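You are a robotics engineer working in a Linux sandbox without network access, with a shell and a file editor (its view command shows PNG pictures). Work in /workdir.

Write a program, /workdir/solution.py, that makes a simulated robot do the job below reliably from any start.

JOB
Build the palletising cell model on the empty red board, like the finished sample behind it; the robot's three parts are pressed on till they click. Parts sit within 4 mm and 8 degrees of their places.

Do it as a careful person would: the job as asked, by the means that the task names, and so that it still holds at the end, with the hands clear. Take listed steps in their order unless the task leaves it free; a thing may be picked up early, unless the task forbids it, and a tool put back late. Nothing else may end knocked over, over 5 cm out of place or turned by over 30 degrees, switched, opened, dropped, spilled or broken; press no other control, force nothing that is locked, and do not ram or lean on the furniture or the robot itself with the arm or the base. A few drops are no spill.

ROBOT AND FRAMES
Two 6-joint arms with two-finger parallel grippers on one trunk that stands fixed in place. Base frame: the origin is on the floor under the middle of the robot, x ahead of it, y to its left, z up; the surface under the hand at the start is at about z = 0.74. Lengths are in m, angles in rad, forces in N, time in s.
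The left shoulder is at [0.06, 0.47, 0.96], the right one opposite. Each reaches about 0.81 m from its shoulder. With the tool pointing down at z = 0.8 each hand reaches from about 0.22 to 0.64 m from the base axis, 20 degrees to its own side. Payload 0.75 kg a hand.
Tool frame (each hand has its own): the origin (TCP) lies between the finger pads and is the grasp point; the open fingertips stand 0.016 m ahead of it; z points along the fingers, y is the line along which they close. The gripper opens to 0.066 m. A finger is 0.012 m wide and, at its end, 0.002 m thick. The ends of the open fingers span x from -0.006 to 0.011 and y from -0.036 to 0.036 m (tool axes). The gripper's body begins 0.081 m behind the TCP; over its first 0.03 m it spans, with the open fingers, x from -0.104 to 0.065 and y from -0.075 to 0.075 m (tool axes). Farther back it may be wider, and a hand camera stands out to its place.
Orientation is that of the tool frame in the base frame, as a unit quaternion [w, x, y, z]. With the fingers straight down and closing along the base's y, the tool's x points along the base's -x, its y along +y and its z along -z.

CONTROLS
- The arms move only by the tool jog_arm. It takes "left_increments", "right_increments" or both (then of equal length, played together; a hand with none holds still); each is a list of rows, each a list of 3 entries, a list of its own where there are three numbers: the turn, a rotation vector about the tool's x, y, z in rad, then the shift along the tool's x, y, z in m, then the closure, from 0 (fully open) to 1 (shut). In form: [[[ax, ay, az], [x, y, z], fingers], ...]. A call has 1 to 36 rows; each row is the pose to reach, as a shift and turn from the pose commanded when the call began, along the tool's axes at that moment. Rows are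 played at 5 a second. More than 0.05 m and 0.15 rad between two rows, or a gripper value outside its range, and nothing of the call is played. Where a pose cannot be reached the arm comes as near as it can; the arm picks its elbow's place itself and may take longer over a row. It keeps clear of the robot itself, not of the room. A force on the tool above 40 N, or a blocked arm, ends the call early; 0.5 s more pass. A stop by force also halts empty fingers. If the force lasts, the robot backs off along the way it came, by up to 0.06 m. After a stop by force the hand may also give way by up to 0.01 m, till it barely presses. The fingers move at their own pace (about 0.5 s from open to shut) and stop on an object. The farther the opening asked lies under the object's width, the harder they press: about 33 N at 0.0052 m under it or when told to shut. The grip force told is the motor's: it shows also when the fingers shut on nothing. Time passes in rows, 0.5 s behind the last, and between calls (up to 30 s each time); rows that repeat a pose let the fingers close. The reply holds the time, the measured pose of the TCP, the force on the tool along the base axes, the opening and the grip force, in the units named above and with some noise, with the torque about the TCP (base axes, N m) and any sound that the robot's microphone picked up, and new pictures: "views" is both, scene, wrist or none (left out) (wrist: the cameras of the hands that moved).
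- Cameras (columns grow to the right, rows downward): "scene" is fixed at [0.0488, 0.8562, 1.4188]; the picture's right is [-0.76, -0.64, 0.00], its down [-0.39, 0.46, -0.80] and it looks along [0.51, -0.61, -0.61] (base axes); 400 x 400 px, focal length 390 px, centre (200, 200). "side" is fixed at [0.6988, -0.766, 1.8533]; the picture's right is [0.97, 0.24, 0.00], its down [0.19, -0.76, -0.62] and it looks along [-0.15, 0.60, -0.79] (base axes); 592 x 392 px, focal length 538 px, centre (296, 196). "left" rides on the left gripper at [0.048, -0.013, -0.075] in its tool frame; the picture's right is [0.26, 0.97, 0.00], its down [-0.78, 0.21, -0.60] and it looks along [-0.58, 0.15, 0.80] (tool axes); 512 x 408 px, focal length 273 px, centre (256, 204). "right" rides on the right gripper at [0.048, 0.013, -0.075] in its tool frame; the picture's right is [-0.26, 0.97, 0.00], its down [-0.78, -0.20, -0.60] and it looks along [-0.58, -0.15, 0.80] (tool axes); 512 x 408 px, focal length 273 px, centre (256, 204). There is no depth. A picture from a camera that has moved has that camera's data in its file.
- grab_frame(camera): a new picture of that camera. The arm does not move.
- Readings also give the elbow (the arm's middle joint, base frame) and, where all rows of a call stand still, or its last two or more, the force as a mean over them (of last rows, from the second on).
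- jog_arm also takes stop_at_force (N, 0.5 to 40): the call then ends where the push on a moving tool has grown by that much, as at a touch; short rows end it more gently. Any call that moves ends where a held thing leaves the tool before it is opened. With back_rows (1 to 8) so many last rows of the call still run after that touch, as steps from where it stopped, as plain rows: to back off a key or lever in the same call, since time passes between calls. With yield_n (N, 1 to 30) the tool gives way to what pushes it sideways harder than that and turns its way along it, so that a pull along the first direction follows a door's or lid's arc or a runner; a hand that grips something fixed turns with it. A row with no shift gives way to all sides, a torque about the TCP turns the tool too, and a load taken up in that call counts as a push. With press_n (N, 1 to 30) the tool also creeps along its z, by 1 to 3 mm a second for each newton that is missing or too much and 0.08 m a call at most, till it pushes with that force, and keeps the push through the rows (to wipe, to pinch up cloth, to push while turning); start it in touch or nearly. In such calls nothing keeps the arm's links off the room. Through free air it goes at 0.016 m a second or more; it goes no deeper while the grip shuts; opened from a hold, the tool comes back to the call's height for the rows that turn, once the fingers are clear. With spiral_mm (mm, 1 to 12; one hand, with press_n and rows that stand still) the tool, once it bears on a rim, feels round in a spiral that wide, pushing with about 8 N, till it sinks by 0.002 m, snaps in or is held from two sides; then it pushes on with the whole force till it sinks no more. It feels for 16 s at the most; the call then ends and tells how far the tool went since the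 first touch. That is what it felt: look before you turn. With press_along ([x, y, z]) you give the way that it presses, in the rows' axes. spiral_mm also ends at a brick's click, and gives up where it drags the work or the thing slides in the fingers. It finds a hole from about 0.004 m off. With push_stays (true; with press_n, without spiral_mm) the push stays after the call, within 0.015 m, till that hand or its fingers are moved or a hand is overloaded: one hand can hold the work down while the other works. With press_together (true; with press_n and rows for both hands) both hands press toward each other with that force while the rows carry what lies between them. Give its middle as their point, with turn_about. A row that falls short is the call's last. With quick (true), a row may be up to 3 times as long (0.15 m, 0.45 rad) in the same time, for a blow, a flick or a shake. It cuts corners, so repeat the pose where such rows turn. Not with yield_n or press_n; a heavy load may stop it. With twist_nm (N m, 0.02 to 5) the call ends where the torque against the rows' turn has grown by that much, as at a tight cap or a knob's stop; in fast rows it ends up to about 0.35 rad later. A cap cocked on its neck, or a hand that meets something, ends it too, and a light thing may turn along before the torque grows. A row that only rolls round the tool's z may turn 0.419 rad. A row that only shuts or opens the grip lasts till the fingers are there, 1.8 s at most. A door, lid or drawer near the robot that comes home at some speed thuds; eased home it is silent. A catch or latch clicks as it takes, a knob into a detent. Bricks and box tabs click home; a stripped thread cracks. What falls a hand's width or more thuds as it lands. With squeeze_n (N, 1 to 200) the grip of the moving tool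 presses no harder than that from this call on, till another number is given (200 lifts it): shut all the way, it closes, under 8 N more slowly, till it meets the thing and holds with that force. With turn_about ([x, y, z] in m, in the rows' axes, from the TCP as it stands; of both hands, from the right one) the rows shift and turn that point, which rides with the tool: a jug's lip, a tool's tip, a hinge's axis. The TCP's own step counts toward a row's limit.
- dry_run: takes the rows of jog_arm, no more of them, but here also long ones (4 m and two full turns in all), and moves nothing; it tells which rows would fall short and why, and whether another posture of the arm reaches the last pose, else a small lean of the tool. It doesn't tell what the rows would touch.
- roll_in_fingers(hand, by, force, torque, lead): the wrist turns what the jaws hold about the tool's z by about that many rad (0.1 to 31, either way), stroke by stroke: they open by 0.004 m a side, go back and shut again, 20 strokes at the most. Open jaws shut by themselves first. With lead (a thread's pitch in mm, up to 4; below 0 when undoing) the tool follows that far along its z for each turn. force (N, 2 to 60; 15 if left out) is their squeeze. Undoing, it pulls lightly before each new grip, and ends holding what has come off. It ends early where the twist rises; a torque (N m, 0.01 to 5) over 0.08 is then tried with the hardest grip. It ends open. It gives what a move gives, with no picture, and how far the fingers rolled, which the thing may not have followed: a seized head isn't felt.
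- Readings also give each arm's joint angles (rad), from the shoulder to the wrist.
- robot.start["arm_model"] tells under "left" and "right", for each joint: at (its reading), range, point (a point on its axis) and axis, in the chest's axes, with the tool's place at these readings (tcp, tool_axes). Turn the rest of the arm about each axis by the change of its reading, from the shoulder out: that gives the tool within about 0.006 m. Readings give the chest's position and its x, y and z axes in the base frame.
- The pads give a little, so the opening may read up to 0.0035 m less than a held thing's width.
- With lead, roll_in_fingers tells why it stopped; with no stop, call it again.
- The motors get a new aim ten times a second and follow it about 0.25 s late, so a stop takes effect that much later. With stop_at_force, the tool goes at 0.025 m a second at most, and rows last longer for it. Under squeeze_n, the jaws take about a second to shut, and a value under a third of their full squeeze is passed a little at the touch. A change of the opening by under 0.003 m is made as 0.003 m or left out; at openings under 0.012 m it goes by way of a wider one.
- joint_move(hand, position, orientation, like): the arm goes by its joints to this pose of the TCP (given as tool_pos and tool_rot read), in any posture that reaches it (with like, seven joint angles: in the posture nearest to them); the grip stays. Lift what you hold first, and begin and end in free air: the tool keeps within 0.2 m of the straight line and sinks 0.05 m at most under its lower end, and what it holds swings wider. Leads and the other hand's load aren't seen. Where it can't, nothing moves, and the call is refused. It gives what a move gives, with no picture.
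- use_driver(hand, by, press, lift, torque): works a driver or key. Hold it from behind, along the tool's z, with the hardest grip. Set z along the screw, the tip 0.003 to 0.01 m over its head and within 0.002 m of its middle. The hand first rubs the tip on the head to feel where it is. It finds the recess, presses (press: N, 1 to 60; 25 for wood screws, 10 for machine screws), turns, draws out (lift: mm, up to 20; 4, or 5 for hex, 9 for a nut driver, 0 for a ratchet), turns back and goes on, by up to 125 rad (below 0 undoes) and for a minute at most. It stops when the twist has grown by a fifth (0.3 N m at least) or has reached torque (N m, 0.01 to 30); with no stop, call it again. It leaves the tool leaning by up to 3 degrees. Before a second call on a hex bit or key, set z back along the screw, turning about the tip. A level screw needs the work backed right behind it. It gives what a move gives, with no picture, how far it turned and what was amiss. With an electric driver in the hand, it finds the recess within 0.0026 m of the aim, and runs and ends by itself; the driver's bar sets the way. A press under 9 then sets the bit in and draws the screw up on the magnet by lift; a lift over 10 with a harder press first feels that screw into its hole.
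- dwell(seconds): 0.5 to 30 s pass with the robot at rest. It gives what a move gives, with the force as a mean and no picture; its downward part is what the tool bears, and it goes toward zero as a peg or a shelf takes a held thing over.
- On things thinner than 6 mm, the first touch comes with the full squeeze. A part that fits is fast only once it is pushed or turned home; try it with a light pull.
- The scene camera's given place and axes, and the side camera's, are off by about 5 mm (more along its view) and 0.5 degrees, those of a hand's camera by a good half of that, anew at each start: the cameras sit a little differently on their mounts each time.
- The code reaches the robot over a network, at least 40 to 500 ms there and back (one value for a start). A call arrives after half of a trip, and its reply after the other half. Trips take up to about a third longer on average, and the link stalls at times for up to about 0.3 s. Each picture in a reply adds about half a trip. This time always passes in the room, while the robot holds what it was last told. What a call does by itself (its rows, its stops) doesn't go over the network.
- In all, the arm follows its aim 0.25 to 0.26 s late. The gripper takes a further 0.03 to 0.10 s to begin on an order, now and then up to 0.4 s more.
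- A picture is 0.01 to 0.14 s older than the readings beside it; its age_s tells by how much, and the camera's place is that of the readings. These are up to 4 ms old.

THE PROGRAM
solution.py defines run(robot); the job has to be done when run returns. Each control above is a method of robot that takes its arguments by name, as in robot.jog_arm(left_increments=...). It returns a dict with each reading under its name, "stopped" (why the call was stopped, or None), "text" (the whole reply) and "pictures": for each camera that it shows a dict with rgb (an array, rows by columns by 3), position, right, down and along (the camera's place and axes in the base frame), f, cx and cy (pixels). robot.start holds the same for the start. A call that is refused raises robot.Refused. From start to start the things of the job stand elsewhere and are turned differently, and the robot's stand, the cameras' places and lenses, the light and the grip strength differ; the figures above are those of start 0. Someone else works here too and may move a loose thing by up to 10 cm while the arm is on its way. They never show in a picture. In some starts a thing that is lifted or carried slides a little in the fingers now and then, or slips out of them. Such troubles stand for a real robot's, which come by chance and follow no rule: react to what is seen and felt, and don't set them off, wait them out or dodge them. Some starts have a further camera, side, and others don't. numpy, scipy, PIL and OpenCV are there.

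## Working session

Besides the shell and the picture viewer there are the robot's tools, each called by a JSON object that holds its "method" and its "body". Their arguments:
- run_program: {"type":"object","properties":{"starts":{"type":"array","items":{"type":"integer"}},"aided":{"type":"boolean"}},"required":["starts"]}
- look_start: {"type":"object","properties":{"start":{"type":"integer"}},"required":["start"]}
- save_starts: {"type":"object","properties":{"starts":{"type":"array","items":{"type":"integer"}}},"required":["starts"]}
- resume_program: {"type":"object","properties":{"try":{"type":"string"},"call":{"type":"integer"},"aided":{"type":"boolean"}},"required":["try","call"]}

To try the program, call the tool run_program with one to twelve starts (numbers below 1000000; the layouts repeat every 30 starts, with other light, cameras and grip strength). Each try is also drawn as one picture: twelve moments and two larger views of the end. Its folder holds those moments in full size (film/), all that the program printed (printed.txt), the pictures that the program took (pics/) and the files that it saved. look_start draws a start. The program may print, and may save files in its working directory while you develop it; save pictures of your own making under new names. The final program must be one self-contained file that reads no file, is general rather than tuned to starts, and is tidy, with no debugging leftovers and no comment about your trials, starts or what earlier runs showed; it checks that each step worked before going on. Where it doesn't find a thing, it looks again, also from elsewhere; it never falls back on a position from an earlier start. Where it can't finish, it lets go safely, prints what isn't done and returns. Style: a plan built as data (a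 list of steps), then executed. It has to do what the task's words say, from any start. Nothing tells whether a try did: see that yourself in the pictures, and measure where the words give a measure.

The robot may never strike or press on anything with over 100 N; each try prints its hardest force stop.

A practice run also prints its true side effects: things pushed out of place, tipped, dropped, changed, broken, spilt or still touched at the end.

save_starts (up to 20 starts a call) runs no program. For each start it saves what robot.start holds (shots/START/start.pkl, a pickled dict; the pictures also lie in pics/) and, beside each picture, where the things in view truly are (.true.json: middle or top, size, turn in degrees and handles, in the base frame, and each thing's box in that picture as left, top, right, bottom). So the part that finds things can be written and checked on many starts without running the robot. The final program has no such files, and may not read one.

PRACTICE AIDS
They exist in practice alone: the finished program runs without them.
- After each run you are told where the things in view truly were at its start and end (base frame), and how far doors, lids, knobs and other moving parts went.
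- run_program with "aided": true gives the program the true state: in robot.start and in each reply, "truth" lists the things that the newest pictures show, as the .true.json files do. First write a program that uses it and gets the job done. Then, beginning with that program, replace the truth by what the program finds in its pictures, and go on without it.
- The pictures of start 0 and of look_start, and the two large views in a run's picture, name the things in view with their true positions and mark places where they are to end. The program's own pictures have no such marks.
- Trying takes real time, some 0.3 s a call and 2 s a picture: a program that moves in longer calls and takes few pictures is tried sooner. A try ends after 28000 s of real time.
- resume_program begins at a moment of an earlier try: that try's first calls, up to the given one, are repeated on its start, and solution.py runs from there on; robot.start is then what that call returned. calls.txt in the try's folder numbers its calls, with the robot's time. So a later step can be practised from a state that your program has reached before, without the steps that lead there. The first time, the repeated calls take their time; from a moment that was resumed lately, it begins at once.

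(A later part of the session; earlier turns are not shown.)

```bash
cd /workdir && cat src/k_world.py src/l_mover.py
```

```text
# ---------------------------------------------------------------- the things on the table, as seen

TABLE_X, TABLE_Y = (0.22, 0.95), (-0.72, 0.74)
ON_THE_LEVEL = spread([0.15 * DEG, 0.15 * DEG, 20 * DEG], [0.05, 0.05, 0.2 * MM])
AS_IT_LIES = spread([2 * DEG, 2 * DEG, 20 * DEG], [0.05, 0.05, 1 * MM])
AS_IT_FELL = spread([8 * DEG, 8 * DEG, 20 * DEG], [0.05, 0.05, 4 * MM])
LEAST_SHARE, FAIR_SHARE, SURE_SHARE = 0.55, 0.7, 0.93
FEW_EDGES, SURE_WAY = 60, 40
Find = namedtuple("Find", "quality thing view cov match")


class Thing(Frame):
    def __init__(self, belief, kind, T=np.eye(4), cov=ON_THE_LEVEL, parent=None):
        super().__init__(belief, T, cov, parent)
        self.kind, self.lost, self.fallen, self.disturbed = kind, parent is None, False, False
        self.evidence, self.hunted, self.or_else = np.zeros(len(kind.look_alikes)), False, []

    @property
    def held(self):
        return isinstance(self.parent, Arm)

    @property
    def middle(self):
        return apply(self.pose, self.kind.shape.middle)

    def freedom(self):
        """The axes (the last is the normal) and the pivot of the plane in which it slides: the pads' or the level."""
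        if self.held:
            return self.parent.pose[:3, [2, 0, 1]], apply(self.parent.pose, PAD)
        return np.eye(3), self.middle

    def leeway(self, turn, shift):
        axes, pivot = self.freedom()
        return spread([0, 0, turn], [shift, shift, 0], axes, pivot - self.pose[:3, 3])

    def disturb(self, turn, shift):
        """It may have slid: by about that much, and now and then by far more."""
        self.loosen(self.leeway(turn, shift))
        self.disturbed = True

    def slid(self, far):
        """Poses to which it may have slid, and the slack round each. Between the pads it may have sagged a long way."""
        (axes, pivot), T = self.freedom(), self.pose
        a, b, normal = axes.T
        turn, shift = (8 * DEG, 5 * MM) if self.held else (min(6 * DEG, 8 * MM / self.kind.shape.radius), 6 * MM)
        slides = [(0, 0 * Z), (1, 0 * Z), (-1, 0 * Z), (0, a), (0, -a), (0, b), (0, -b)]
        if self.held:
            down = unit(normal[2] * normal - Z)
            slides += [(turns, down * shifts) for turns in (0, 2, -2, 4, -4)[:5 if far else 1] for shifts in (0, 2, 4, 6, 8)
                       if turns or shifts]
        poses = [shifted(turned_about(T, pivot, turns * turn * normal), shift * way) for turns, way in slides]
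        if self.held:
            pads = apply(self.parent.pose, PAD + np.outer([-0.01, 0, 0.008], Z))
            poses = poses[:7] + [U for U in poses[7:] if self.kind.shape.distance(apply(inv(U), pads), 0.01).min() < 0.004]
        return poses, self.leeway(turn, shift) + spread(0.3 * DEG, 0.3 * MM)

    @property
    def known(self):
        return not self.lost and getattr(self.parent, "known", True)

    @property
    def way_known(self):
        """Whether it is sure which way round it lies."""
        return len(self.evidence) == 1 or self.evidence[0] > self.evidence[1:].max() + SURE_WAY

    def turn_right_way(self):
        """Takes it to lie the way round that the pictures bear out best."""
        best = self.evidence.argmax()
        self.turn(self.kind.look_alikes[best])
        self.evidence = np.roll(self.evidence, -best)


class View(Frame):
    """A picture, with the pose that its camera had and the hands that may show in it."""

    def __init__(self, picture, camera, arms):
        super().__init__(camera.belief, camera.pose, np.zeros((6, 6)), camera)
        self.attach(None)
        self.picture, self.arm, self.shown = picture, camera.parent, []
        picture.camera = self.local
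        self.hands = [(shape, inv(self.local) @ arm.pose) for arm in arms
                      for shape in (fingers(round(arm.width / MM)), BODY)[:1 if arm is self.arm else 2]]

    def correct(self, change):
        super().correct(change)
        self.picture.camera = self.local

    def hands_shown(self):
        return [(shape, self.local @ T) for shape, T in self.hands]

    def sees(self, point, scene):
        """Whether the picture shows that point of the table well, with nothing before it."""
        pixel, depth = self.picture.project(point[None])
        return (0.02 < depth[0] < 0.55 and self.picture.inside(pixel, 60)[0]
                and self.picture.cast(pixel, scene + self.hands_shown())[0][0] > depth[0] - 0.04)

    def shows(self, thing, share):
        """Whether more than that share of the thing lies within the picture."""
        pixels, depth = self.picture.project(apply(thing.pose, thing.kind.shape.corners))
        return ((depth > 0.02) & self.picture.inside(pixels)).mean() > share


def in_the_way(picture, shape, T, scene):
    """Those of the scene that may lie before or behind the shape in the picture."""
    def cone(shape, T):
        to = apply(T, shape.middle) - picture.camera[:3, 3]
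        return unit(to), math.asin(shape.radius / norm(to)) if shape.radius < norm(to) else math.pi

    way, width = cone(shape, T)
    cones = [cone(*other) for other in scene]
    return [other for other, (w, a) in zip(scene, cones) if math.acos(min(1, w @ way)) < a + width + 0.1]


class World:
    """Takes pictures, finds the things in them and keeps their poses in step with what is seen."""

    def __init__(self, robot):
        self.belief, self.views, self.cameras = Belief(), [], {}
        self.arms = [Arm(robot, name, self.belief) for name in SIDES]
        self.things = [Thing(self.belief, KINDS[name]) for name in LOOSE]
        self.board = self.things[0]
        in_slot = spread([0.5 * DEG, 0.5 * DEG, 0.5 * DEG], [0.5 * MM, 0.5 * MM, 0.4 * MM])
        self.things += [Thing(self.belief, KINDS[name], slot, in_slot, rack)
                        for rack in self.things for name, slot in RACKS.get(rack.kind.name, ())]

    def mount_camera(self, arm, pictures):
        mount = find_mount(arm.side, pictures)
        self.cameras[arm] = Frame(self.belief, arm.pose @ mount, spread(0.15 * DEG, 0.3 * MM), arm)

    def look(self, arm):
        self.views.append(View(arm.look(), self.cameras[arm], self.arms))
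        if len(self.views) > 10:
            self.belief.remove(self.views.pop(0))
        return self.views[-1]

    def other(self, arm):
        return self.arms[arm is self.arms[0]]

    def carried(self, arm):
        """Points on the fingers and on what they hold, in the tool's frame."""
        return np.vstack([finger_points(arm.width)] + [apply(thing.local, thing.kind.load) for thing in self.riders(arm)])

    def relief(self, but=(), more=()):
        return Relief(self.scene([*but, *(thing for thing in self.things if thing.held)]) + list(more))

    def scene(self, but=()):
        return [(thing.kind.shape, thing.pose) for thing in self.things if thing.known and thing not in but]

    def riders(self, thing):
        return [other for other in self.things if other.parent is thing and not other.lost]

    def slopes_in(self, view, thing):
        return thing.slopes() - slopes_at(view, thing.pose[:3, 3])

    def around(self, thing, view):
        return in_the_way(view.picture, thing.kind.shape, thing.pose, self.scene([thing]) + view.hands_shown())

    def match(self, thing, view, T, slack=spread(0.2 * DEG, 0.3 * MM)):
        """Fits the thing to the picture from the pose T, within what is known and the slack."""
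        shape, cov = thing.kind.shape, 2 * self.belief.doubt(self.slopes_in(view, thing)) + slack
        distance = max(norm(apply(T, shape.middle) - view.pose[:3, 3]), shape.radius)
        tilt = cov[0, 0] + cov[1, 1] + (0 if thing.kind.round else cov[2, 2])
        blur = math.sqrt(np.trace(cov[3:, 3:]) + tilt * shape.radius ** 2) * view.picture.f / distance
        around = self.around(thing, view)
        matches = [fit(view.picture, shape, T, cov, around, reach) for reach in (3, 6, 12, 24)
                   if reach == 3 or 1.2 * blur < reach <= max(5 * blur, 6) or reach == 24 < blur]
        return max(matches, key=lambda m: m.share - 0.005 * (lambda t: t @ np.linalg.solve(cov, t))(twist_between(T, m.pose)))

    def learn(self, thing, view, match):
        thing.move_to(match.prior)
        view.shown.append(thing)
        self.belief.learn(self.slopes_in(view, thing), match.info, match.pull)
        if len(thing.evidence) > 1:
            around, slack = self.around(thing, view), spread(0.3 * DEG, 0.3 * MM)
            thing.evidence += [merit(fit(view.picture, thing.kind.shape, thing.pose @ turn, slack, around, 3))
                               for turn in thing.kind.look_alikes]

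    def sight(self, thing, view, may_slide=False):
        """Learns from the picture where the thing is. True: seen; False: not where it should be; None: hidden."""
        if not (thing.known and view.shows(thing, 0.1)):
            return None
        if thing in view.shown:
            return True
        match = max((self.match(thing, view, T) for T in (thing.pose, *thing.or_else)), key=lambda m: m.share)
        end_on = thing.parent is view.arm and match.count < FEW_EDGES
        if match.count < 15 or end_on and match.share <= LEAST_SHARE:
            return None
        if may_slide and not end_on and match.share < (SURE_SHARE if thing.disturbed else FAIR_SHARE):
            poses, slack = thing.slid(match.share < LEAST_SHARE)
            slid = max((self.match(thing, view, T, slack) for T in poses), key=merit)
            if slid.share > max(match.share + 0.05, LEAST_SHARE + 0.07) and merit(slid) > merit(match) + 12 + 0.1 * match.count:
                thing.loosen(slack)
                match = slid
        if match.share > LEAST_SHARE:
            self.learn(thing, view, match)
            thing.disturbed, thing.or_else = thing.disturbed and end_on, []
        return match.share > LEAST_SHARE

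    def lose(self, thing, fallen=False):
        thing.attach(None)
        thing.lost, thing.fallen = True, thing.fallen or fallen

    def whole(self, thing):
        """The thing's shape with all that rides on it."""
        riders = [piece for rider in self.riders(thing) for piece in moved(rider.kind.pieces, rider.local)]
        return Shape(thing.kind.pieces + riders) if riders else thing.kind.shape

    def leads(self, view, thing, shape):
        """Patches in the picture that may be this thing, with a measure of how promising they are."""
        picture, found = view.picture, []
        backdrop = Backdrop(picture, self.scene() + view.hands_shown())
        paint = PAINT["yellow"] if PAINT["yellow"] in shape.paint and shape.radius < 0.15 else thing.kind.paint
        for patch in backdrop.blobs(paint):
            place = picture.on_level(patch.mean(0)[None], TABLE_Z + 0.01)[0]
            scale = norm(place - picture.camera[:3, 3]) / picture.f
            area = len(patch) * scale ** 2 / shape.radius ** 2
            margin = shape.radius + shape.high.max()
            if (0.04 < area < 6 and scale < 0.003 and TABLE_X[0] - 0.03 < place[0] < TABLE_X[1] + margin
                    and TABLE_Y[0] < place[1] < TABLE_Y[1]):
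                rim = cv2.dilate(cv2.fillPoly(np.zeros_like(backdrop.paints), [cv2.convexHull(patch)], 1), np.ones((11, 11)))
                cut = (rim * backdrop.covered).any() or not picture.inside(patch, 3).all()
                found.append((min(area, 0.8) / scale * (0.4 if cut else 1), patch))
        return found

    def examine(self, view, thing, shape, patch):
        """The best fit of the lost thing to a patch of the picture."""
        picture, kind = view.picture, thing.kind
        pixel, others = patch.mean(0)[None], self.scene() + view.hands_shown()
        on_deck = self.board.known and (np.abs(apply(inv(self.board.pose), picture.on_level(
            pixel, TABLE_Z + 0.025))[0, :2]) < self.board.kind.shape.high[0, :2]).all()
        level = TABLE_Z + (DECK * MM if on_deck else 0)
        rests = kind.rests[not (kind.steady or on_deck):] if thing.fallen else kind.first_rests
        guesses = []
        for rest in rests:
            upright = rest[2, 2] > 0.9
            for yaw in range(0, (1 if kind.round else 360 // len(kind.spins)) if upright and shape is kind.shape else 360, 10):
                T = pose(rot_z(yaw * DEG), level * Z) @ rest
                middle = apply(T, shape.middle)
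                guesses.append(shifted(T, picture.on_level(pixel, middle[2])[0] - middle))
        size = shape.radius * picture.f / norm(apply(guesses[0], shape.middle) - picture.camera[:3, 3])
        shrink = 4 if size > 110 else 2 if size > 45 else 1
        backdrop = Backdrop(picture, others, shrink)
        reach = max(0.6 * size, np.abs(patch - pixel).max() - 0.5 * size)
        tried, best = [], Find(0, thing, view, None, None)
        scored = backdrop.slide(shape, guesses, int(reach / shrink) + 2)
        for score, _, T in scored:
            if len(tried) == 3 or score < 0.75 * scored[0][0] or score <= 0:
                break
            if any(norm(twist_between(T, U)[:3]) < 25 * DEG for U in tried):
                continue
            tried += [T]
            T = backdrop.slide(shape, [T @ pose(rot(T[2, :3] * a * DEG)) for a in (-4, 0, 4)], 6)[0][2]
            cov = AS_IT_FELL if thing.fallen else ON_THE_LEVEL if T[2, 2] > 0.999 else AS_IT_LIES
            seen = cov + self.belief.doubt(slopes_at(view, T[:3, 3]))
            match = fit(picture, shape, T, seen, in_the_way(picture, shape, T, others), 24 if shrink > 2 else 12)
            colours = (backdrop.slide(shape, [match.pose], 1) + [(0, 0)])[0][1]
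            quality = match.share * math.sqrt(max(colours, 0)) * match.count / (match.count + 3)
            if quality > best.quality and self.has_room(thing, shape, match.pose):
                best = Find(quality, thing, view, cov, match)
        return best

    def has_room(self, thing, shape, T):
        """Whether the thing would lie on the table there, and not inside another."""
        x, y, _ = apply(T, shape.middle)
        points = apply(T, (shape.low + shape.high) / 2)
        return (TABLE_X[0] < x < TABLE_X[1] and TABLE_Y[0] < y < TABLE_Y[1]
                and not any((other.distance(apply(inv(U), points), 0.01) < -0.004).mean() > 0.3 for other, U in self.scene()))

    def accept(self, find, views):
        thing = find.thing
        thing.put(find.match.prior, find.cov)
        thing.lost, thing.evidence[:] = False, 0
        self.learn(thing, find.view, find.match)
        for view in views:
            if view is not find.view:
                self.sight(thing, view)
        thing.turn_right_way()

    def search(self, thing, views, least=0.33):
        """Looks for a lost thing in the pictures; tells whether it was found."""
        shape, finds = self.whole(thing), []
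        leads = [(promise, view, patch) for view in views for promise, patch in self.leads(view, thing, shape)]
        for _, view, patch in sorted(leads, key=lambda lead: -lead[0])[:8]:
            finds.append(self.examine(view, thing, shape, patch))
            if finds[-1].quality > 0.68:
                break
        best = max(finds, key=lambda find: find.quality, default=None)
        if best and best.quality > least:
            self.accept(best, views)
        return not thing.lost


# ---------------------------------------------------------------- getting about

PARK = np.array([0, -0.3, 1.7, 0, 1.6, 0])


@functools.lru_cache(maxsize=None)
def outlooks():
    """Camera poses round a point that show it in the part of the picture which the fingers leave free."""
    sights = [rot_z(bearing * DEG) @ rot_y((90 + dip) * DEG) for bearing in range(0, 360, 20) for dip in range(20, 90, 15)]
    return np.array([[pose(R @ rot_z(roll * DEG) @ rot(-17 * DEG * X), -distance * R[:, 2]) for roll in range(0, 360, 30)]
                     for R in sights for distance in (0.15, 0.2, 0.26, 0.33, 0.42)])


class Mover:
    """Moves one arm about without touching anything, as things stand when it is made."""

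    def __init__(self, world, arm, blind=False):
        self.world, self.arm, self.other = world, arm, world.other(arm)
        self.relief = world.relief(more=[UNSEEN] * blind)
        self.carried = world.carried(arm)
        self.few = thinned(self.carried, 0.02)
        self.other_balls = self.balls(self.other, self.other.pose, thinned(world.carried(self.other), 0.02))

    @staticmethod
    def balls(arm, tools, points):
        centres, radii = arm_balls(arm.side, tools)
        return np.concatenate([centres, apply_all(tools, points)], -2), np.r_[radii, [0.006] * len(points)]

    def apart(self, tools):
        return balls_apart(self.balls(self.arm, tools, self.few), self.other_balls)

    def crowding(self, tools):
        apart = self.apart(tools)
        return self.relief.crowding(self.arm.side, tools, self.carried) + sum(w * (apart < m + 0.005) for m, w in MARGINS)

    def tools_along(self, stops):
        return np.array([self.arm.calibration.tool(q) for a, b in zip(stops, stops[1:]) for q in [a, *joint_line(a, b, 0.05)]])

    def above(self, q, least=0.0):
        """The joint readings at which the hand is clear, as little as may be above where it is at q."""
        calibration, options = self.arm.calibration, []
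        T = calibration.tool(q)
        for height in np.arange(0, 0.2, 0.015):
            q = calibration.joints(shifted(T, height * Z), q)
            if height >= least:
                options.append((self.relief.crowding(self.arm.side, shifted(calibration.tool(q), -0.005 * Z), self.carried), height, q))
                if options[-1][0] == 0:
                    break
        return min(options, key=lambda option: option[:2])[2]

    def rise(self):
        q = self.above(self.arm.q)
        if np.abs(q - self.arm.q).max() > 0.015:
            self.arm.glide(self.arm.calibration.tool(q), 0.02)

    def way_to(self, goal):
        """Joint readings to pass on the way; they are bent away from the straight line till it is clear."""
        start, random = self.arm.q, np.random.default_rng(0)
        ends = self.crowding(self.tools_along([start, start]))[0] + self.crowding(self.tools_along([goal, goal]))[0]

        def rate(stops):
            crowding = self.crowding(self.tools_along([start, *stops, goal]))
            return crowding.sum() + 0.02 * len(crowding), crowding.sum() <= 2 * ends + 2, crowding.max(), stops

        best = rate([])
        for attempt in range(200):
            if best[1]:
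                break
            stops = best[3] if len(best[3]) and attempt % 3 else start + np.outer(np.sort(random.random(2)) ** [2, 0.5], goal - start)
            change = random.normal(size=(2, 6)) * [0.2, 0.2, 0.25, 0.2, 0.3, 0.4] - [0, 0.25, 0, 0, 0, 0]
            stops = np.clip(stops + change * random.random((2, 1)) * (0.5 + attempt / 100), JOINT_LOW + 0.3, JOINT_HIGH - 0.05)
            best = min(best, rate(stops), key=lambda option: option[0])
        if best[2] >= 100 > ends:
            raise Trouble("there is no free way for the arm")
        return [*best[3], goal]

    def make_room(self, *stops):
        """Sends the other hand home if it is idle and near this one's way."""
        if (not self.world.riders(self.other) and np.abs(self.other.q - PARK).max() > 0.1
                and self.apart(self.tools_along([self.arm.q, *stops])).min() < 0.06):
            Mover(self.world, self.other).travel(PARK, False)
            self.__init__(self.world, self.arm)

    def travel(self, goal, first_right=True):
        self.rise()
        if first_right:
            self.make_room(goal)
        for q in self.way_to(goal):
            self.arm.swing(q)
        for thing in self.world.riders(self.arm):
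            thing.disturb(0.7 * DEG, 0.5 * MM)

    def joints(self, tool):
        cost, q = posture_costs(self.arm, tool, True)
        if cost == np.inf:
            raise Trouble("that is out of the arm's reach")
        return self.arm.calibration.joints(tool, q)

    def approach(self, tool, least):
        """Goes to a clear place straight above that pose of the tool."""
        q = self.joints(tool)
        high = self.above(q, least)
        self.make_room(high, q)
        self.travel(high)

    def hidden(self, points, eyes, but):
        """The share of the points that something hides from each eye."""
        scene = self.world.scene(but) + [(shape, self.other.pose) for shape in (BODY, fingers(round(self.other.width / MM)))]
        centres, radii = (values[-6:] for values in arm_balls(self.other.side, self.other.pose))
        shares = []
        for point in points:
            rays, to = eyes - point, centres - point
            along = np.clip(rays @ to.T / (rays ** 2).sum(1, keepdims=True), 0, 1)
            blocked = (np.linalg.norm(along[..., None] * rays[:, None] - to, axis=2) < radii).any(1)
            for shape, T in scene:
                blocked |= shape.cast(apply(inv(T), point), rays @ T[:3, :3])[0] < 1
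            shares.append(blocked)
        return np.mean(shares, 0)

    def outlook(self, points, but=(), earlier=(), distance=0.15, dip=35 * DEG, across=0 * Z):
        """The cost and joint readings of the best view of the points, from a new side and across a given direction."""
        centre, cameras = points.mean(0), outlooks().copy()
        offsets = cameras[:, 0, :3, 3].copy()
        cameras[..., :3, 3] += centre
        tools = cameras @ inv(self.world.cameras[self.arm].local)
        costs, q = posture_costs(self.arm, tools, True)
        view_costs = (8 * np.abs(np.linalg.norm(offsets, axis=1) - distance) + 4 * self.hidden(points, centre + offsets, but)
                      + (np.arcsin(unit(offsets)[:, 2]) - dip) ** 2 + 2 * (unit(offsets) @ across) ** 2
                      + sum(2 * np.maximum(unit(offsets) @ unit(eye - centre), 0) ** 4 for eye in earlier))
        costs = (0.5 * costs + view_costs[:, None] + 0.08 * np.abs(q - self.arm.q).sum(-1)).ravel()
        order = np.argsort(costs)[:np.isfinite(costs).sum()]
        for batch in np.array_split(order, len(order) // 40 + 1):
            poses = tools.reshape(-1, 4, 4)[batch]
            clear = (self.crowding(poses) == 0) & (self.apart(poses) > 0.04)
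            if clear.any():
                return costs[batch[clear][0]], q.reshape(-1, 6)[batch[clear][0]]
        return np.inf, None
```

```bash
cd /workdir && cat src/m_scout.py && cat src/b_vision.py && cat src/d_models.py
```

```text
# ---------------------------------------------------------------- looking about

SURVEY = np.array([[0.9, 0.5, 0.9, 0, 2.0, -0.5], [0.5, 0.5, 0.9, 0, 1.6, -0.9],
                   [0.2, 0.3, 1.2, 0, 1.9, -0.2], [-0.1, 0.2, 1.3, 0, 2.0, -0.3]])
LOOKOUTS = np.array([(x, y, TABLE_Z) for x in (0.33, 0.52, 0.72) for y in np.arange(-0.6, 0.61, 0.2)])


def some(points, count=8):
    return points[np.linspace(0, len(points) - 1, count).astype(int)]


class Scout:
    """Decides where to look from, and finds things again that are not where they were."""

    def __init__(self, world):
        self.world = world

    def survey(self):
        world = self.world
        for arm in world.arms:
            arm.grip(FULL_OPENING)
            Mover(world, arm, True).travel(PARK)
        for arm in world.arms:
            first = arm.look()
            for q in SURVEY:
                Mover(world, arm, True).travel(q)
                if arm not in world.cameras:
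                    world.mount_camera(arm, [first, arm.look()])
                world.look(arm)
            Mover(world, arm, True).travel(PARK)
        for thing in world.things:
            if thing.lost:
                world.search(thing, world.views)
        self.hunt([thing for thing in world.things if thing.lost])

    def go_to_see(self, arms, points, blind=False, **wishes):
        """Sends the free arm that gets the best view of the points there; tells which, or None."""
        movers = [Mover(self.world, arm, blind) for arm in arms if not self.world.riders(arm)]
        _, q, mover = min([(*mover.outlook(points, **wishes), mover) for mover in movers],
                          key=lambda option: option[0], default=(0, None, None))
        if q is None:
            return None
        mover.travel(q, len(arms) > 1)
        mover.arm.grip(FULL_OPENING)
        return mover.arm

    def views_of(self, thing, arms, count, dip=40 * DEG):
        """Pictures of the thing from so many sides, each taken when it is asked for."""
        eyes = []
        for _ in range(count):
            arm = self.go_to_see(arms, some(apply(thing.pose, thing.kind.load)), but=[thing], earlier=eyes, dip=dip)
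            if arm:
                eyes.append(self.world.cameras[arm].pose[:3, 3])
                yield self.world.look(arm)

    def hunt(self, things, near=None):
        """Looks for lost things all over the table, beginning near a place, till they are found."""
        world, views = self.world, []
        places = LOOKOUTS if near is None else [near, near, *sorted(LOOKOUTS, key=lambda place: norm(place - near))]
        for place in places:
            if not any(thing.lost for thing in things):
                break
            eyes = [view.pose[:3, 3] for view in views if view.sees(place, world.scene())]
            if len(eyes) < 2:
                arm = self.go_to_see(world.arms, (place + 0.01 * Z)[None], True, earlier=eyes, distance=0.3, dip=65 * DEG)
                if arm:
                    views.append(world.look(arm))
                    self.take_bearings(views[-1])
                    for thing in things:
                        if thing.lost:
                            world.search(thing, views[-1:])

    def take_bearings(self, view, but=None):
        """Learns how the camera lies from the largest known things in its picture."""
        world = self.world
        marks = [thing for thing in world.things if thing.known and not thing.parent and thing is not but
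                 and thing.kind.name != "sample" and view.shows(thing, 0.1 if thing is world.board else 0.6)
                 and norm(thing.middle - view.pose[:3, 3]) < 0.22 + 3 * thing.kind.shape.radius]
        for thing in sorted(marks, key=lambda thing: -thing.kind.shape.radius)[:2]:
            world.sight(thing, view, thing.disturbed)

    def relocate(self, thing, view):
        """Searches the picture for a thing that did not show at its place; tells whether it was found."""
        thing.lost = True
        found = self.world.search(thing, [view])
        thing.lost = False
        return found

    def expect(self, view, thing):
        """Brings the thing up to date from the picture and tells whether it showed; trouble if it lies quite otherwise."""
        world = self.world
        middle, before, carrier = thing.middle, thing.pose, thing.parent if isinstance(thing.parent, Thing) else None
        self.take_bearings(view, carrier or thing)
        if carrier and world.sight(carrier, view, True) is False:
            self.relocate(carrier, view)
        seen = world.sight(thing, view, True)
        if seen is False and not thing.parent:
            seen = self.relocate(thing, view)
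        thing.turn_right_way()
        if norm(middle - thing.middle) > 0.025 or norm(twist_between(before, thing.pose)[:3]) > 35 * DEG:
            raise Trouble(f"the {thing.kind.name} does not lie as it seemed to")
        return seen

    def confirm(self, thing, arms):
        """Looks for the thing from other sides till it shows. If it does not, it is lost, or its rack is."""
        rack = thing.parent if thing.parent is not self.world.board else None
        if rack:
            rack.disturbed = True
        if not any(self.expect(view, thing) for view in self.views_of(thing, arms, 2)):
            self.world.lose(*((rack, False) if rack and rack.disturbed else (thing, thing.parent is not None)))
            raise Trouble(f"the {thing.kind.name} is not where it was")
        return True

    def check_round(self, view, point, but):
        """Makes sure that the loose things near the point are where they were."""
        for thing in self.world.things[2:]:
            if (thing.known and not thing.parent and thing not in but and view.shows(thing, 0.7)
                    and norm((thing.middle - point)[:2]) < 0.14 + thing.kind.shape.radius
                    and self.world.sight(thing, view, True) is False):
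                self.relocate(thing, view)

    def inspect(self, thing):
        """Looks at the thing from several sides, till it is sure which way round it lies."""
        seen = False
        for view in self.views_of(thing, self.world.arms, 5, (70 if thing.kind.name == "base" else 40) * DEG):
            seen |= bool(self.expect(view, thing))
            if thing.way_known:
                return
        thing.evidence[0] += SURE_WAY
        if not seen:
            self.world.lose(thing)
            raise Trouble(f"the {thing.kind.name} is not where it was")


# ---------------------------------------------------------------- seeing edges

TABLE_Z = 0.74
TO_TONES = np.array([[1 / 3, 1, 0], [1 / 3, -1, 1], [1 / 3, 0, -1]], np.float32)
TELLING = 1 / np.array([0.25, 0.07, 0.09], np.float32)
PAINT_TONES = np.array([np.add(lit, shaded) / 2 for lit, shaded, _ in PAINTS.values()]) * TELLING
PAINT_TONES[PAINT["table"], 0] = 0
Outline = namedtuple("Outline", "points normals contrast weight due where")
Match = namedtuple("Match", "prior pose share count info pull")


class Picture:
    """One picture, with the camera's pose as it is believed to be."""

    def __init__(self, data):
        self.rgb = np.asarray(data["rgb"], np.uint8)
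        axes = np.array([data["right"], data["down"], data["along"]], float).T
        self.camera = pose(Rotation.from_matrix(axes).as_matrix(), data["position"])
        self.f = data["f"]
        self.centre = np.array([data["cx"], data["cy"]]) - 0.5
        self.size = np.array(self.rgb.shape[1::-1])

    def project(self, points):
        p = apply(inv(self.camera), points)
        return p[..., :2] / np.maximum(p[..., 2:], 1e-3) * self.f + self.centre, p[..., 2]

    def rays(self, pixels):
        return np.c_[(pixels - self.centre) / self.f, np.ones(len(pixels))] @ self.camera[:3, :3].T

    def on_level(self, pixels, z):
        rays = self.rays(pixels)
        return self.camera[:3, 3] + rays * ((z - self.camera[2, 3]) / np.minimum(rays[:, 2:], -1e-3))

    def inside(self, pixels, margin=3):
        return ((pixels >= margin) & (pixels <= self.size - 1 - margin)).all(-1)

    def sample(self, pixels, image):
        pixels = pixels.astype(np.float32)
        return cv2.remap(image, pixels[..., 0], pixels[..., 1], cv2.INTER_LINEAR, borderMode=cv2.BORDER_REPLICATE)

    def cast(self, pixels, scene):
        """What a scene of (shape, pose) shows at these pixels: depth, paint, normal, index."""
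        rays, eye = self.rays(pixels), self.camera[:3, 3]
        paint = np.where(-rays[:, 2] * 0.7 > eye[2] - TABLE_Z, PAINT["table"], PAINT["unknown"])
        depth, normal, index = np.full(len(rays), 9.0), np.tile(Z, (len(rays), 1)), np.full(len(rays), -1)
        for k, (shape, T) in enumerate(scene):
            d, p, n = shape.cast(apply(inv(T), eye), rays @ T[:3, :3])
            hit = d < depth
            depth[hit], paint[hit], normal[hit], index[hit] = d[hit], p[hit], n[hit] @ T[:3, :3].T, k
        return depth, paint, normal, index


def outline(picture, shape, T, others, step=3.0):
    """Points on the shape's edges that show in the picture, and the change of colour due there."""
    eye = apply(inv(T), picture.camera[:3, 3])
    a, b = shape.corners[shape.ends[:, 0]], shape.corners[shape.ends[:, 1]]
    facing = (shape.sides * (eye - a)[:, None]).sum(2) > 0
    (pa, za), (pb, zb) = picture.project(apply(T, a)), picture.project(apply(T, b))
    length = np.minimum(np.linalg.norm(pb - pa, axis=1), 900)
    used = ((facing[:, 0] != facing[:, 1]) | (shape.sharp & facing[:, 0])) & (np.maximum(za, zb) > 0.02)
    counts = np.where(used & (length > 0.7), np.maximum(1, np.round(length / step)), 0).astype(int)
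    edge = np.repeat(np.arange(len(a)), counts)
    t = (np.arange(len(edge)) - np.repeat(np.cumsum(counts) - counts, counts) + 0.5) / counts[edge]
    points = a[edge] + t[:, None] * (b - a)[edge]
    pixels, depth = picture.project(apply(T, points))
    along = unit(picture.project(apply(T, points + 1e-3 * (b - a)[edge]))[0] - pixels)
    keep = np.flatnonzero(picture.inside(pixels) & (depth > 0.02))
    normals = np.c_[along[:, 1], -along[:, 0]]
    scene = [(shape, T)] + list(others)

    def both_sides(offset):
        sides = pixels[keep] + offset * np.array([-1, 1])[:, None, None] * normals[keep]
        return [v.reshape(2, len(keep), *v.shape[1:]) for v in picture.cast(sides.reshape(-1, 2), scene)]

    d, paint, n, index = both_sides(0.03)
    gap = np.abs(d - depth[keep])
    apart = (paint[0] != paint[1]) | ((n[0] * n[1]).sum(1) < math.cos(35 * DEG)) | (gap.max(0) > 6 * MM)
    real = apart & (gap.min(0) < 1.5 * MM) & (d.min(0) > depth[keep] - 1.5 * MM) & (index == 0).any(0)
    keep, paint = keep[real], paint[:, real]
    _, wide, _, index = both_sides(1.5)
    known = (wide != PAINT["unknown"]).all(0) & (wide != PAINT["finger"]).all(0)
    contrast = (PAINT_TONES[wide[1]] - PAINT_TONES[wide[0]]) * known[:, None]
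    contrast[(wide == PAINT["steel"]).any(0), 0] = 0
    due = np.where(known, np.minimum(0.4 + 0.08 * np.linalg.norm(contrast, axis=1), 0.75), 0.55)
    weight = np.where(paint[0] == paint[1], 0.35, 1.0) * np.where((wide == paint).all(0), 1.0, 0.3)
    weight *= np.minimum(1, length[edge[keep]] / counts[edge[keep]] / step)
    if PAINT["finger"] not in shape.paint:
        weight[(wide == PAINT["finger"]).any(0)] = 0
    ok = weight > 0
    keep = keep[ok]
    return Outline(points[keep], normals[keep], contrast[ok], weight[ok], due[ok], (edge[keep], t[keep]))


HUE_FIRST = np.eye(3) - 0.55 / 3


def edge_peaks(picture, pixels, normals, contrast, reach, most=4):
    """The best steps of colour across each outline point: their offsets and merits (0 to 1)."""
    t = np.arange(-reach - 1.5, reach + 1.51, 0.5)
    line = pixels[:, None] + t[None, :, None] * normals[:, None]
    side = np.c_[-normals[:, 1], normals[:, 0]][:, None]
    squared = np.square(picture.rgb, dtype=np.float32)
    profile = sum(picture.sample(line + s * side, squared) for s in (-1, 0, 1)) / 3
    step = (profile[:, 4:] + profile[:, 3:-1] - profile[:, 1:-3] - profile[:, :-4]) / 2
    level = np.sqrt(profile[:, 2:-2])
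    light, change = np.linalg.norm(step @ HUE_FIRST, axis=2), step / (2 * level + 1)
    size = np.linalg.norm(change @ HUE_FIRST, axis=2)
    in_any_light = unit(contrast[:, None] + np.outer([-2, 0, 2], X))
    agree = (unit(change / (level + 12) @ TO_TONES * TELLING) @ in_any_light.swapaxes(1, 2)).max(2)
    gate = np.where(np.linalg.norm(contrast, axis=1, keepdims=True) > 2.2, np.clip(1.6 * agree, 0.03, 1), 0.75)
    merit = gate * size ** 2 / (size ** 2 + (3 + 0.06 * level.mean(2)) ** 2)
    left, mid, right = light[:, :-2], light[:, 1:-1], light[:, 2:]
    size = size[:, 1:-1] * ((mid > left) & (mid >= right))
    merit = merit[:, 1:-1] * (size > 2.5) * np.sqrt(size / (size.max(1, keepdims=True) + 1e-6))
    offset = t[3:-3] + 0.25 * np.clip((right - left) / np.maximum(2 * mid - left - right, 1e-6), -1, 1)
    best = np.argsort(-merit, axis=1)[:, :most]
    return np.take_along_axis(offset, best, 1), np.take_along_axis(merit, best, 1)


def edge_slopes(picture, T, points, normals):
    """How far each point moves along its normal (pixels) for a twist of T."""
    world = apply(T, points)
    p = apply(inv(picture.camera), world)
    pull = np.c_[normals, -(normals * p[:, :2]).sum(1) / p[:, 2]] * (picture.f / p[:, 2:]) @ picture.camera[:3, :3].T
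    return np.c_[np.cross(world - T[:3, 3], pull), pull]


def soft_choice(offsets, merits, at, sigma):
    """The offset each point is drawn to and how surely, with steps farther than sigma fading."""
    miss = offsets - at[:, None]
    w = merits * np.exp(-0.5 * (miss / sigma) ** 2)
    total = w.sum(1)
    return (w * miss).sum(1) / (total + 1e-9), total / (total + 0.15)


def fit(picture, shape, T, cov, others, reach=12):
    """The pose at which the shape's edges lie on the picture's, given a prior pose and covariance."""
    prior, stiffness = T, np.linalg.inv(cov)
    stages = [r for r in (24, 12, 6) if r <= reach] + [3, 2]
    for r in stages:
        line = outline(picture, shape, T, others, 3.0 if r <= 3 else 5.0)
        if len(line.points) < 8:
            return Match(prior, T, 0.0, 0.0, np.zeros((6, 6)), np.zeros(6))
        origin = picture.project(apply(T, line.points))[0]
        offsets, merits = edge_peaks(picture, origin, line.normals, line.contrast, r + 1)
        trust = line.weight / max(1.0, math.sqrt(line.weight.sum() / 12))
        for sigma in np.geomspace(r / 2, r / 4, 6):
            at = ((picture.project(apply(T, line.points))[0] - origin) * line.normals).sum(1)
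            miss, sure = soft_choice(offsets, merits, at, sigma)
            J = edge_slopes(picture, T, line.points, line.normals)
            w = trust * sure / (0.6 * sigma) ** 2
            info = J.T @ (w[:, None] * J)
            T = nudged(T, np.linalg.solve(info + stiffness, J.T @ (w * miss) - stiffness @ twist_between(prior, T)))
    leeway = np.hypot(0.8, 0.15 * MM * picture.f / picture.project(apply(T, line.points))[1])
    found = (merits * np.exp(-0.5 * ((offsets - at[:, None]) / leeway[:, None]) ** 2)).max(1)
    share = np.average(np.minimum(found / line.due, 1), weights=line.weight * line.due)
    temper = np.linalg.inv(np.eye(6) + info @ model_doubt(picture, T, apply(T, line.points)))
    pull = (info + stiffness) @ twist_between(prior, T)
    return Match(prior, T, float(share), float(line.weight.sum()), temper @ info, temper @ pull)


def merit(match):
    """By how many the edge points that bear a match out outnumber those that do not."""
    return match.count * (2 * match.share - 1)


def model_doubt(picture, T, points):
    """The error that no number of edge points averages out, as the model and the blur are not exact."""
    centre = points.mean(0)
    sight = centre - picture.camera[:3, 3]
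    size = max(norm(np.cross(points, unit(sight)).std(0)), 0.003)
    slip = 0.1 * MM + 0.15 * norm(sight) / picture.f
    return spread(slip / size, slip * np.array([0.7, 0.7, 0.7 * norm(sight) / size]), turn_onto(Z, unit(sight)), centre - T[:3, 3])


def spread(turn, shift, axes=np.eye(3), pivot=(0, 0, 0)):
    """The covariance of a twist, from spreads about and along axes at a pivot (seen from the origin)."""
    A = np.block([[axes, np.zeros((3, 3))], [skew(pivot) @ axes, axes]])
    return A @ np.diag(np.r_[np.ones(3) * turn, np.ones(3) * shift] ** 2) @ A.T


# ---------------------------------------------------------------- what the things look like (mm)

def at(x=0.0, y=0.0, z=0.0, yaw=0.0):
    return pose(rot_z(yaw * DEG), np.array([x, y, z]) * MM)


def moved(pieces, T):
    return [(paint, apply(T, corners * MM) / MM) for paint, corners in pieces]


def chamfered(outline, z0, z1, below, above):
    return loft((grown(outline, -below), z0), (outline, z0 + below), (outline, z1 - above), (grown(outline, -above), z1))


def door_mark(outline, x, z):
    return across(outline + [x, z], 0.04) - [0, 15.98, 0]


WHEEL = painted("cheese", [loft(*[(ring(r, 32), z) for r, z in (
    (17.5, 0), (19, 3.1), (20.45, 7.2), (20.75, 12.3), (20.45, 17.4), (19, 21.5), (17.5, 24.6))])])
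POST = painted("black", [chamfered(ring(4.95, 16), 0, 100, 0.9, 0)])
BEACON = painted("white", [chamfered(ring(6.05, 16), 0, 70, 0.9, 0)]) + [
    (paint, prism(ring(7.5, 16), z, z + 10)) for paint, z in (("green", 70), ("amber", 80), ("red", 90))]
PALLET = painted("black", [chamfered(oblong(56, 96), 0, 3, 0.8, 0), prism(oblong(56, 96), 11.2, 16)] + [
    box(-28, 28, y0, y1, 3, 11.2) for y0, y1 in ((-48, -32), (-8, 8), (32, 48))])
FENCE = painted("yellow", [chamfered(oblong(78, 8.9), 0, 15.9, 1.1, 0), prism(oblong(78, 8.9), 72.1, 82),
                           box(-39, -32.2, -4.45, 4.45, 15.9, 72.1), box(32.2, 39, -4.45, 4.45, 15.9, 72.1)])
CABINET = (painted("grey", [chamfered(oblong(50, 32), 0, 86, 1.3, 0.7)])
           + painted("red", [door_mark(ring(5.7, 16), 11.1, 71.85)])
           + painted("black", [door_mark(oblong(2.95, 15.5), -17.1, 54.2)]
                     + [door_mark(oblong(26, 2), 3.65, 41.4 - 4.19 * i) for i in range(6)]))
BASE = (painted("black", [chamfered(oblong(46, 46, 9), 0, 13.6, 0.6, 0.7),
                          loft((ring(20.9), 13.6), (ring(18.95), 35.1), (ring(18.1), 35.9))])
        + painted("steel", [chamfered(oblong(15.9, 15.9, 4), 35.9, 47, 0, 1)]))
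UPPER_ARM = (
    painted("cream", walls(oblong(16.9, 16.9, 4.2), 7, 12.2, 0, 1, 2.9) + [
        prism(ring(19.05), 12.2, 24.1), loft((oblong(29.4, 25.4), 24.1), (oblong(25.4, 25.4), 50)),
        loft((oblong(23.7, 19.4), 50), (oblong(23, 19.4) - [9.8, 0], 101.8))])
    + painted("black", [across(ring(10.9, 20) + [0, 40], 17.1)])
    + painted("steel", [chamfered(oblong(15.9, 12, 4), 101.8, 113, 0, 1)], (-9.8, 0)))
FOREARM = (
    painted("cream", walls(oblong(16.9, 13.2, 4.2), 5, 12.7, 0, 0.9, 2.9) + [
        across([(-13.5, 12.7), (13.4, 12.7), (28.9, 47.7), (-13.5, 43.8)], 11.1),
        across([(20, 31.5), (120, 36.7), (120, 48.8), (30, 47.8)], 7.6),
        across(ring(9, 16) + [120, 42], 9.1), prism(ring(5.5, 12) + [120, 0], 34, 42)])
    + painted("black", [across(ring(9, 20) + [0, 30.1], 14.4), box(-27.6, -10, -8.9, 8.9, 20.5, 39.8),
                        box(115.1, 124.9, -18, 18, 11.2, 15.2)])
    + painted("steel", [prism(ring(4.8, 12), 15.2, 34)], (120, 0))
    + [piece for y in (-12.6, 12.6) for piece in
       painted("red", [loft((ring(5.2, 12), 0), (ring(2, 12), 4.5))], (120, y))
       + painted("amber", [prism(ring(1.8, 8), 4.5, 11.2)], (120, y))])

DECK = 16.0
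MAGAZINE, PALLET_SEAT, BASE_SEAT, CABINET_SEAT, BEACON_SEAT = (-115, -45), (98, -35), (-12, -35), (-128, 72), (138, 90)
POST_SEATS = [np.add(MAGAZINE, 27.2 * rot_z(a * DEG)[:2, 0]) for a in (90, 210, 330)]
FENCE_SEATS = [(-40, 92, 0), (58, 92, 0), (154, 22, 90)]
FENCE_SLOT = painted("slate", walls(oblong(78.9, 9.8), 2.9, 0, 10.1, 1.3, 2.7))
BOARD = (
    painted("black", [prism(oblong(338.8, 218.6), 0, DECK - 0.2)])
    + painted("red", [prism(oblong(338.8, 218.6), DECK - 0.2, DECK)])
    + moved(painted("slate", [prism(ring(17.9), 0, 14.3)], MAGAZINE)
            + painted("slate", walls(ring(6.5, 12), 3, 0, 14, 0.9, 1.5), BEACON_SEAT)
            + painted("slate", walls(oblong(46.9, 46.9, 9.3), 2.9, 0, 10.1, 1.3, 2.2), BASE_SEAT)
            + painted("slate", walls(oblong(56.8, 96.8), 3, 0, 5, 1.4, 2.1), PALLET_SEAT)
            + painted("slate", walls(oblong(51, 33), 2.85, 0, 10.2, 1.2, 2), CABINET_SEAT)
            + [p for seat in POST_SEATS for p in painted("slate", walls(ring(5.5, 12), 3, 0, 14.1, 0.9, 1.5), seat)]
            + [p for x, y, yaw in FENCE_SEATS for p in moved(FENCE_SLOT, at(x, y, 0, yaw))], at(z=DECK)))

RACK_DECK = 8.0
FENCE_RACK_SLOTS = [at(0, y, RACK_DECK) for y in (-50, 0, 50)]
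FENCE_RACK = painted("slate", [prism(oblong(99.5, 149.5), 0, RACK_DECK)]) + [
    p for slot in FENCE_RACK_SLOTS for p in moved(FENCE_SLOT, slot)]
ROD_RACK_SLOTS = [at(x, 0, RACK_DECK) for x in (-72, -24, 24, 72)]
ROD_RACK = painted("slate", [prism(oblong(189, 43), 0, RACK_DECK)]) + [
    p for slot in ROD_RACK_SLOTS for p in moved(painted("slate", walls(ring(6.9, 12), 2.3, 0, 14, 1, 1.7)), slot)]
PLINTH_HEIGHT = 70.0
PLINTH = painted("white", [prism(oblong(360, 240), -PLINTH_HEIGHT, 0)])


def finger_pieces(opening):
    blade = np.array([(x, y, 15.55) for x in (8.76, -1.18) for y in (-0.1, 1.56)]
                     + [(-27.3, 7, -58.5), (-27.3, 24, -58.5), (20.9, 5.2, -43.5), (20.9, 26.5, -43.5)])
    root = np.vstack([across(ring(11.5, 12) + [17.4, -51.8], 9) + [0, 16, 0], box(-27, 18, 9, 26, -70, -69)])
    return [("finger", (piece + [0, opening / MM / 2, 0]) * [1, side, 1]) for side in (1, -1) for piece in (blade, root)]


HAND_BODY = painted("finger", [box(-28, 28, -76, 76, -122, -69), box(-105, -28, -24, 24, -135, -78),
                               box(28, 66, -30, 30, -125, -82), box(-40, 40, -40, 40, -215, -122)])
```

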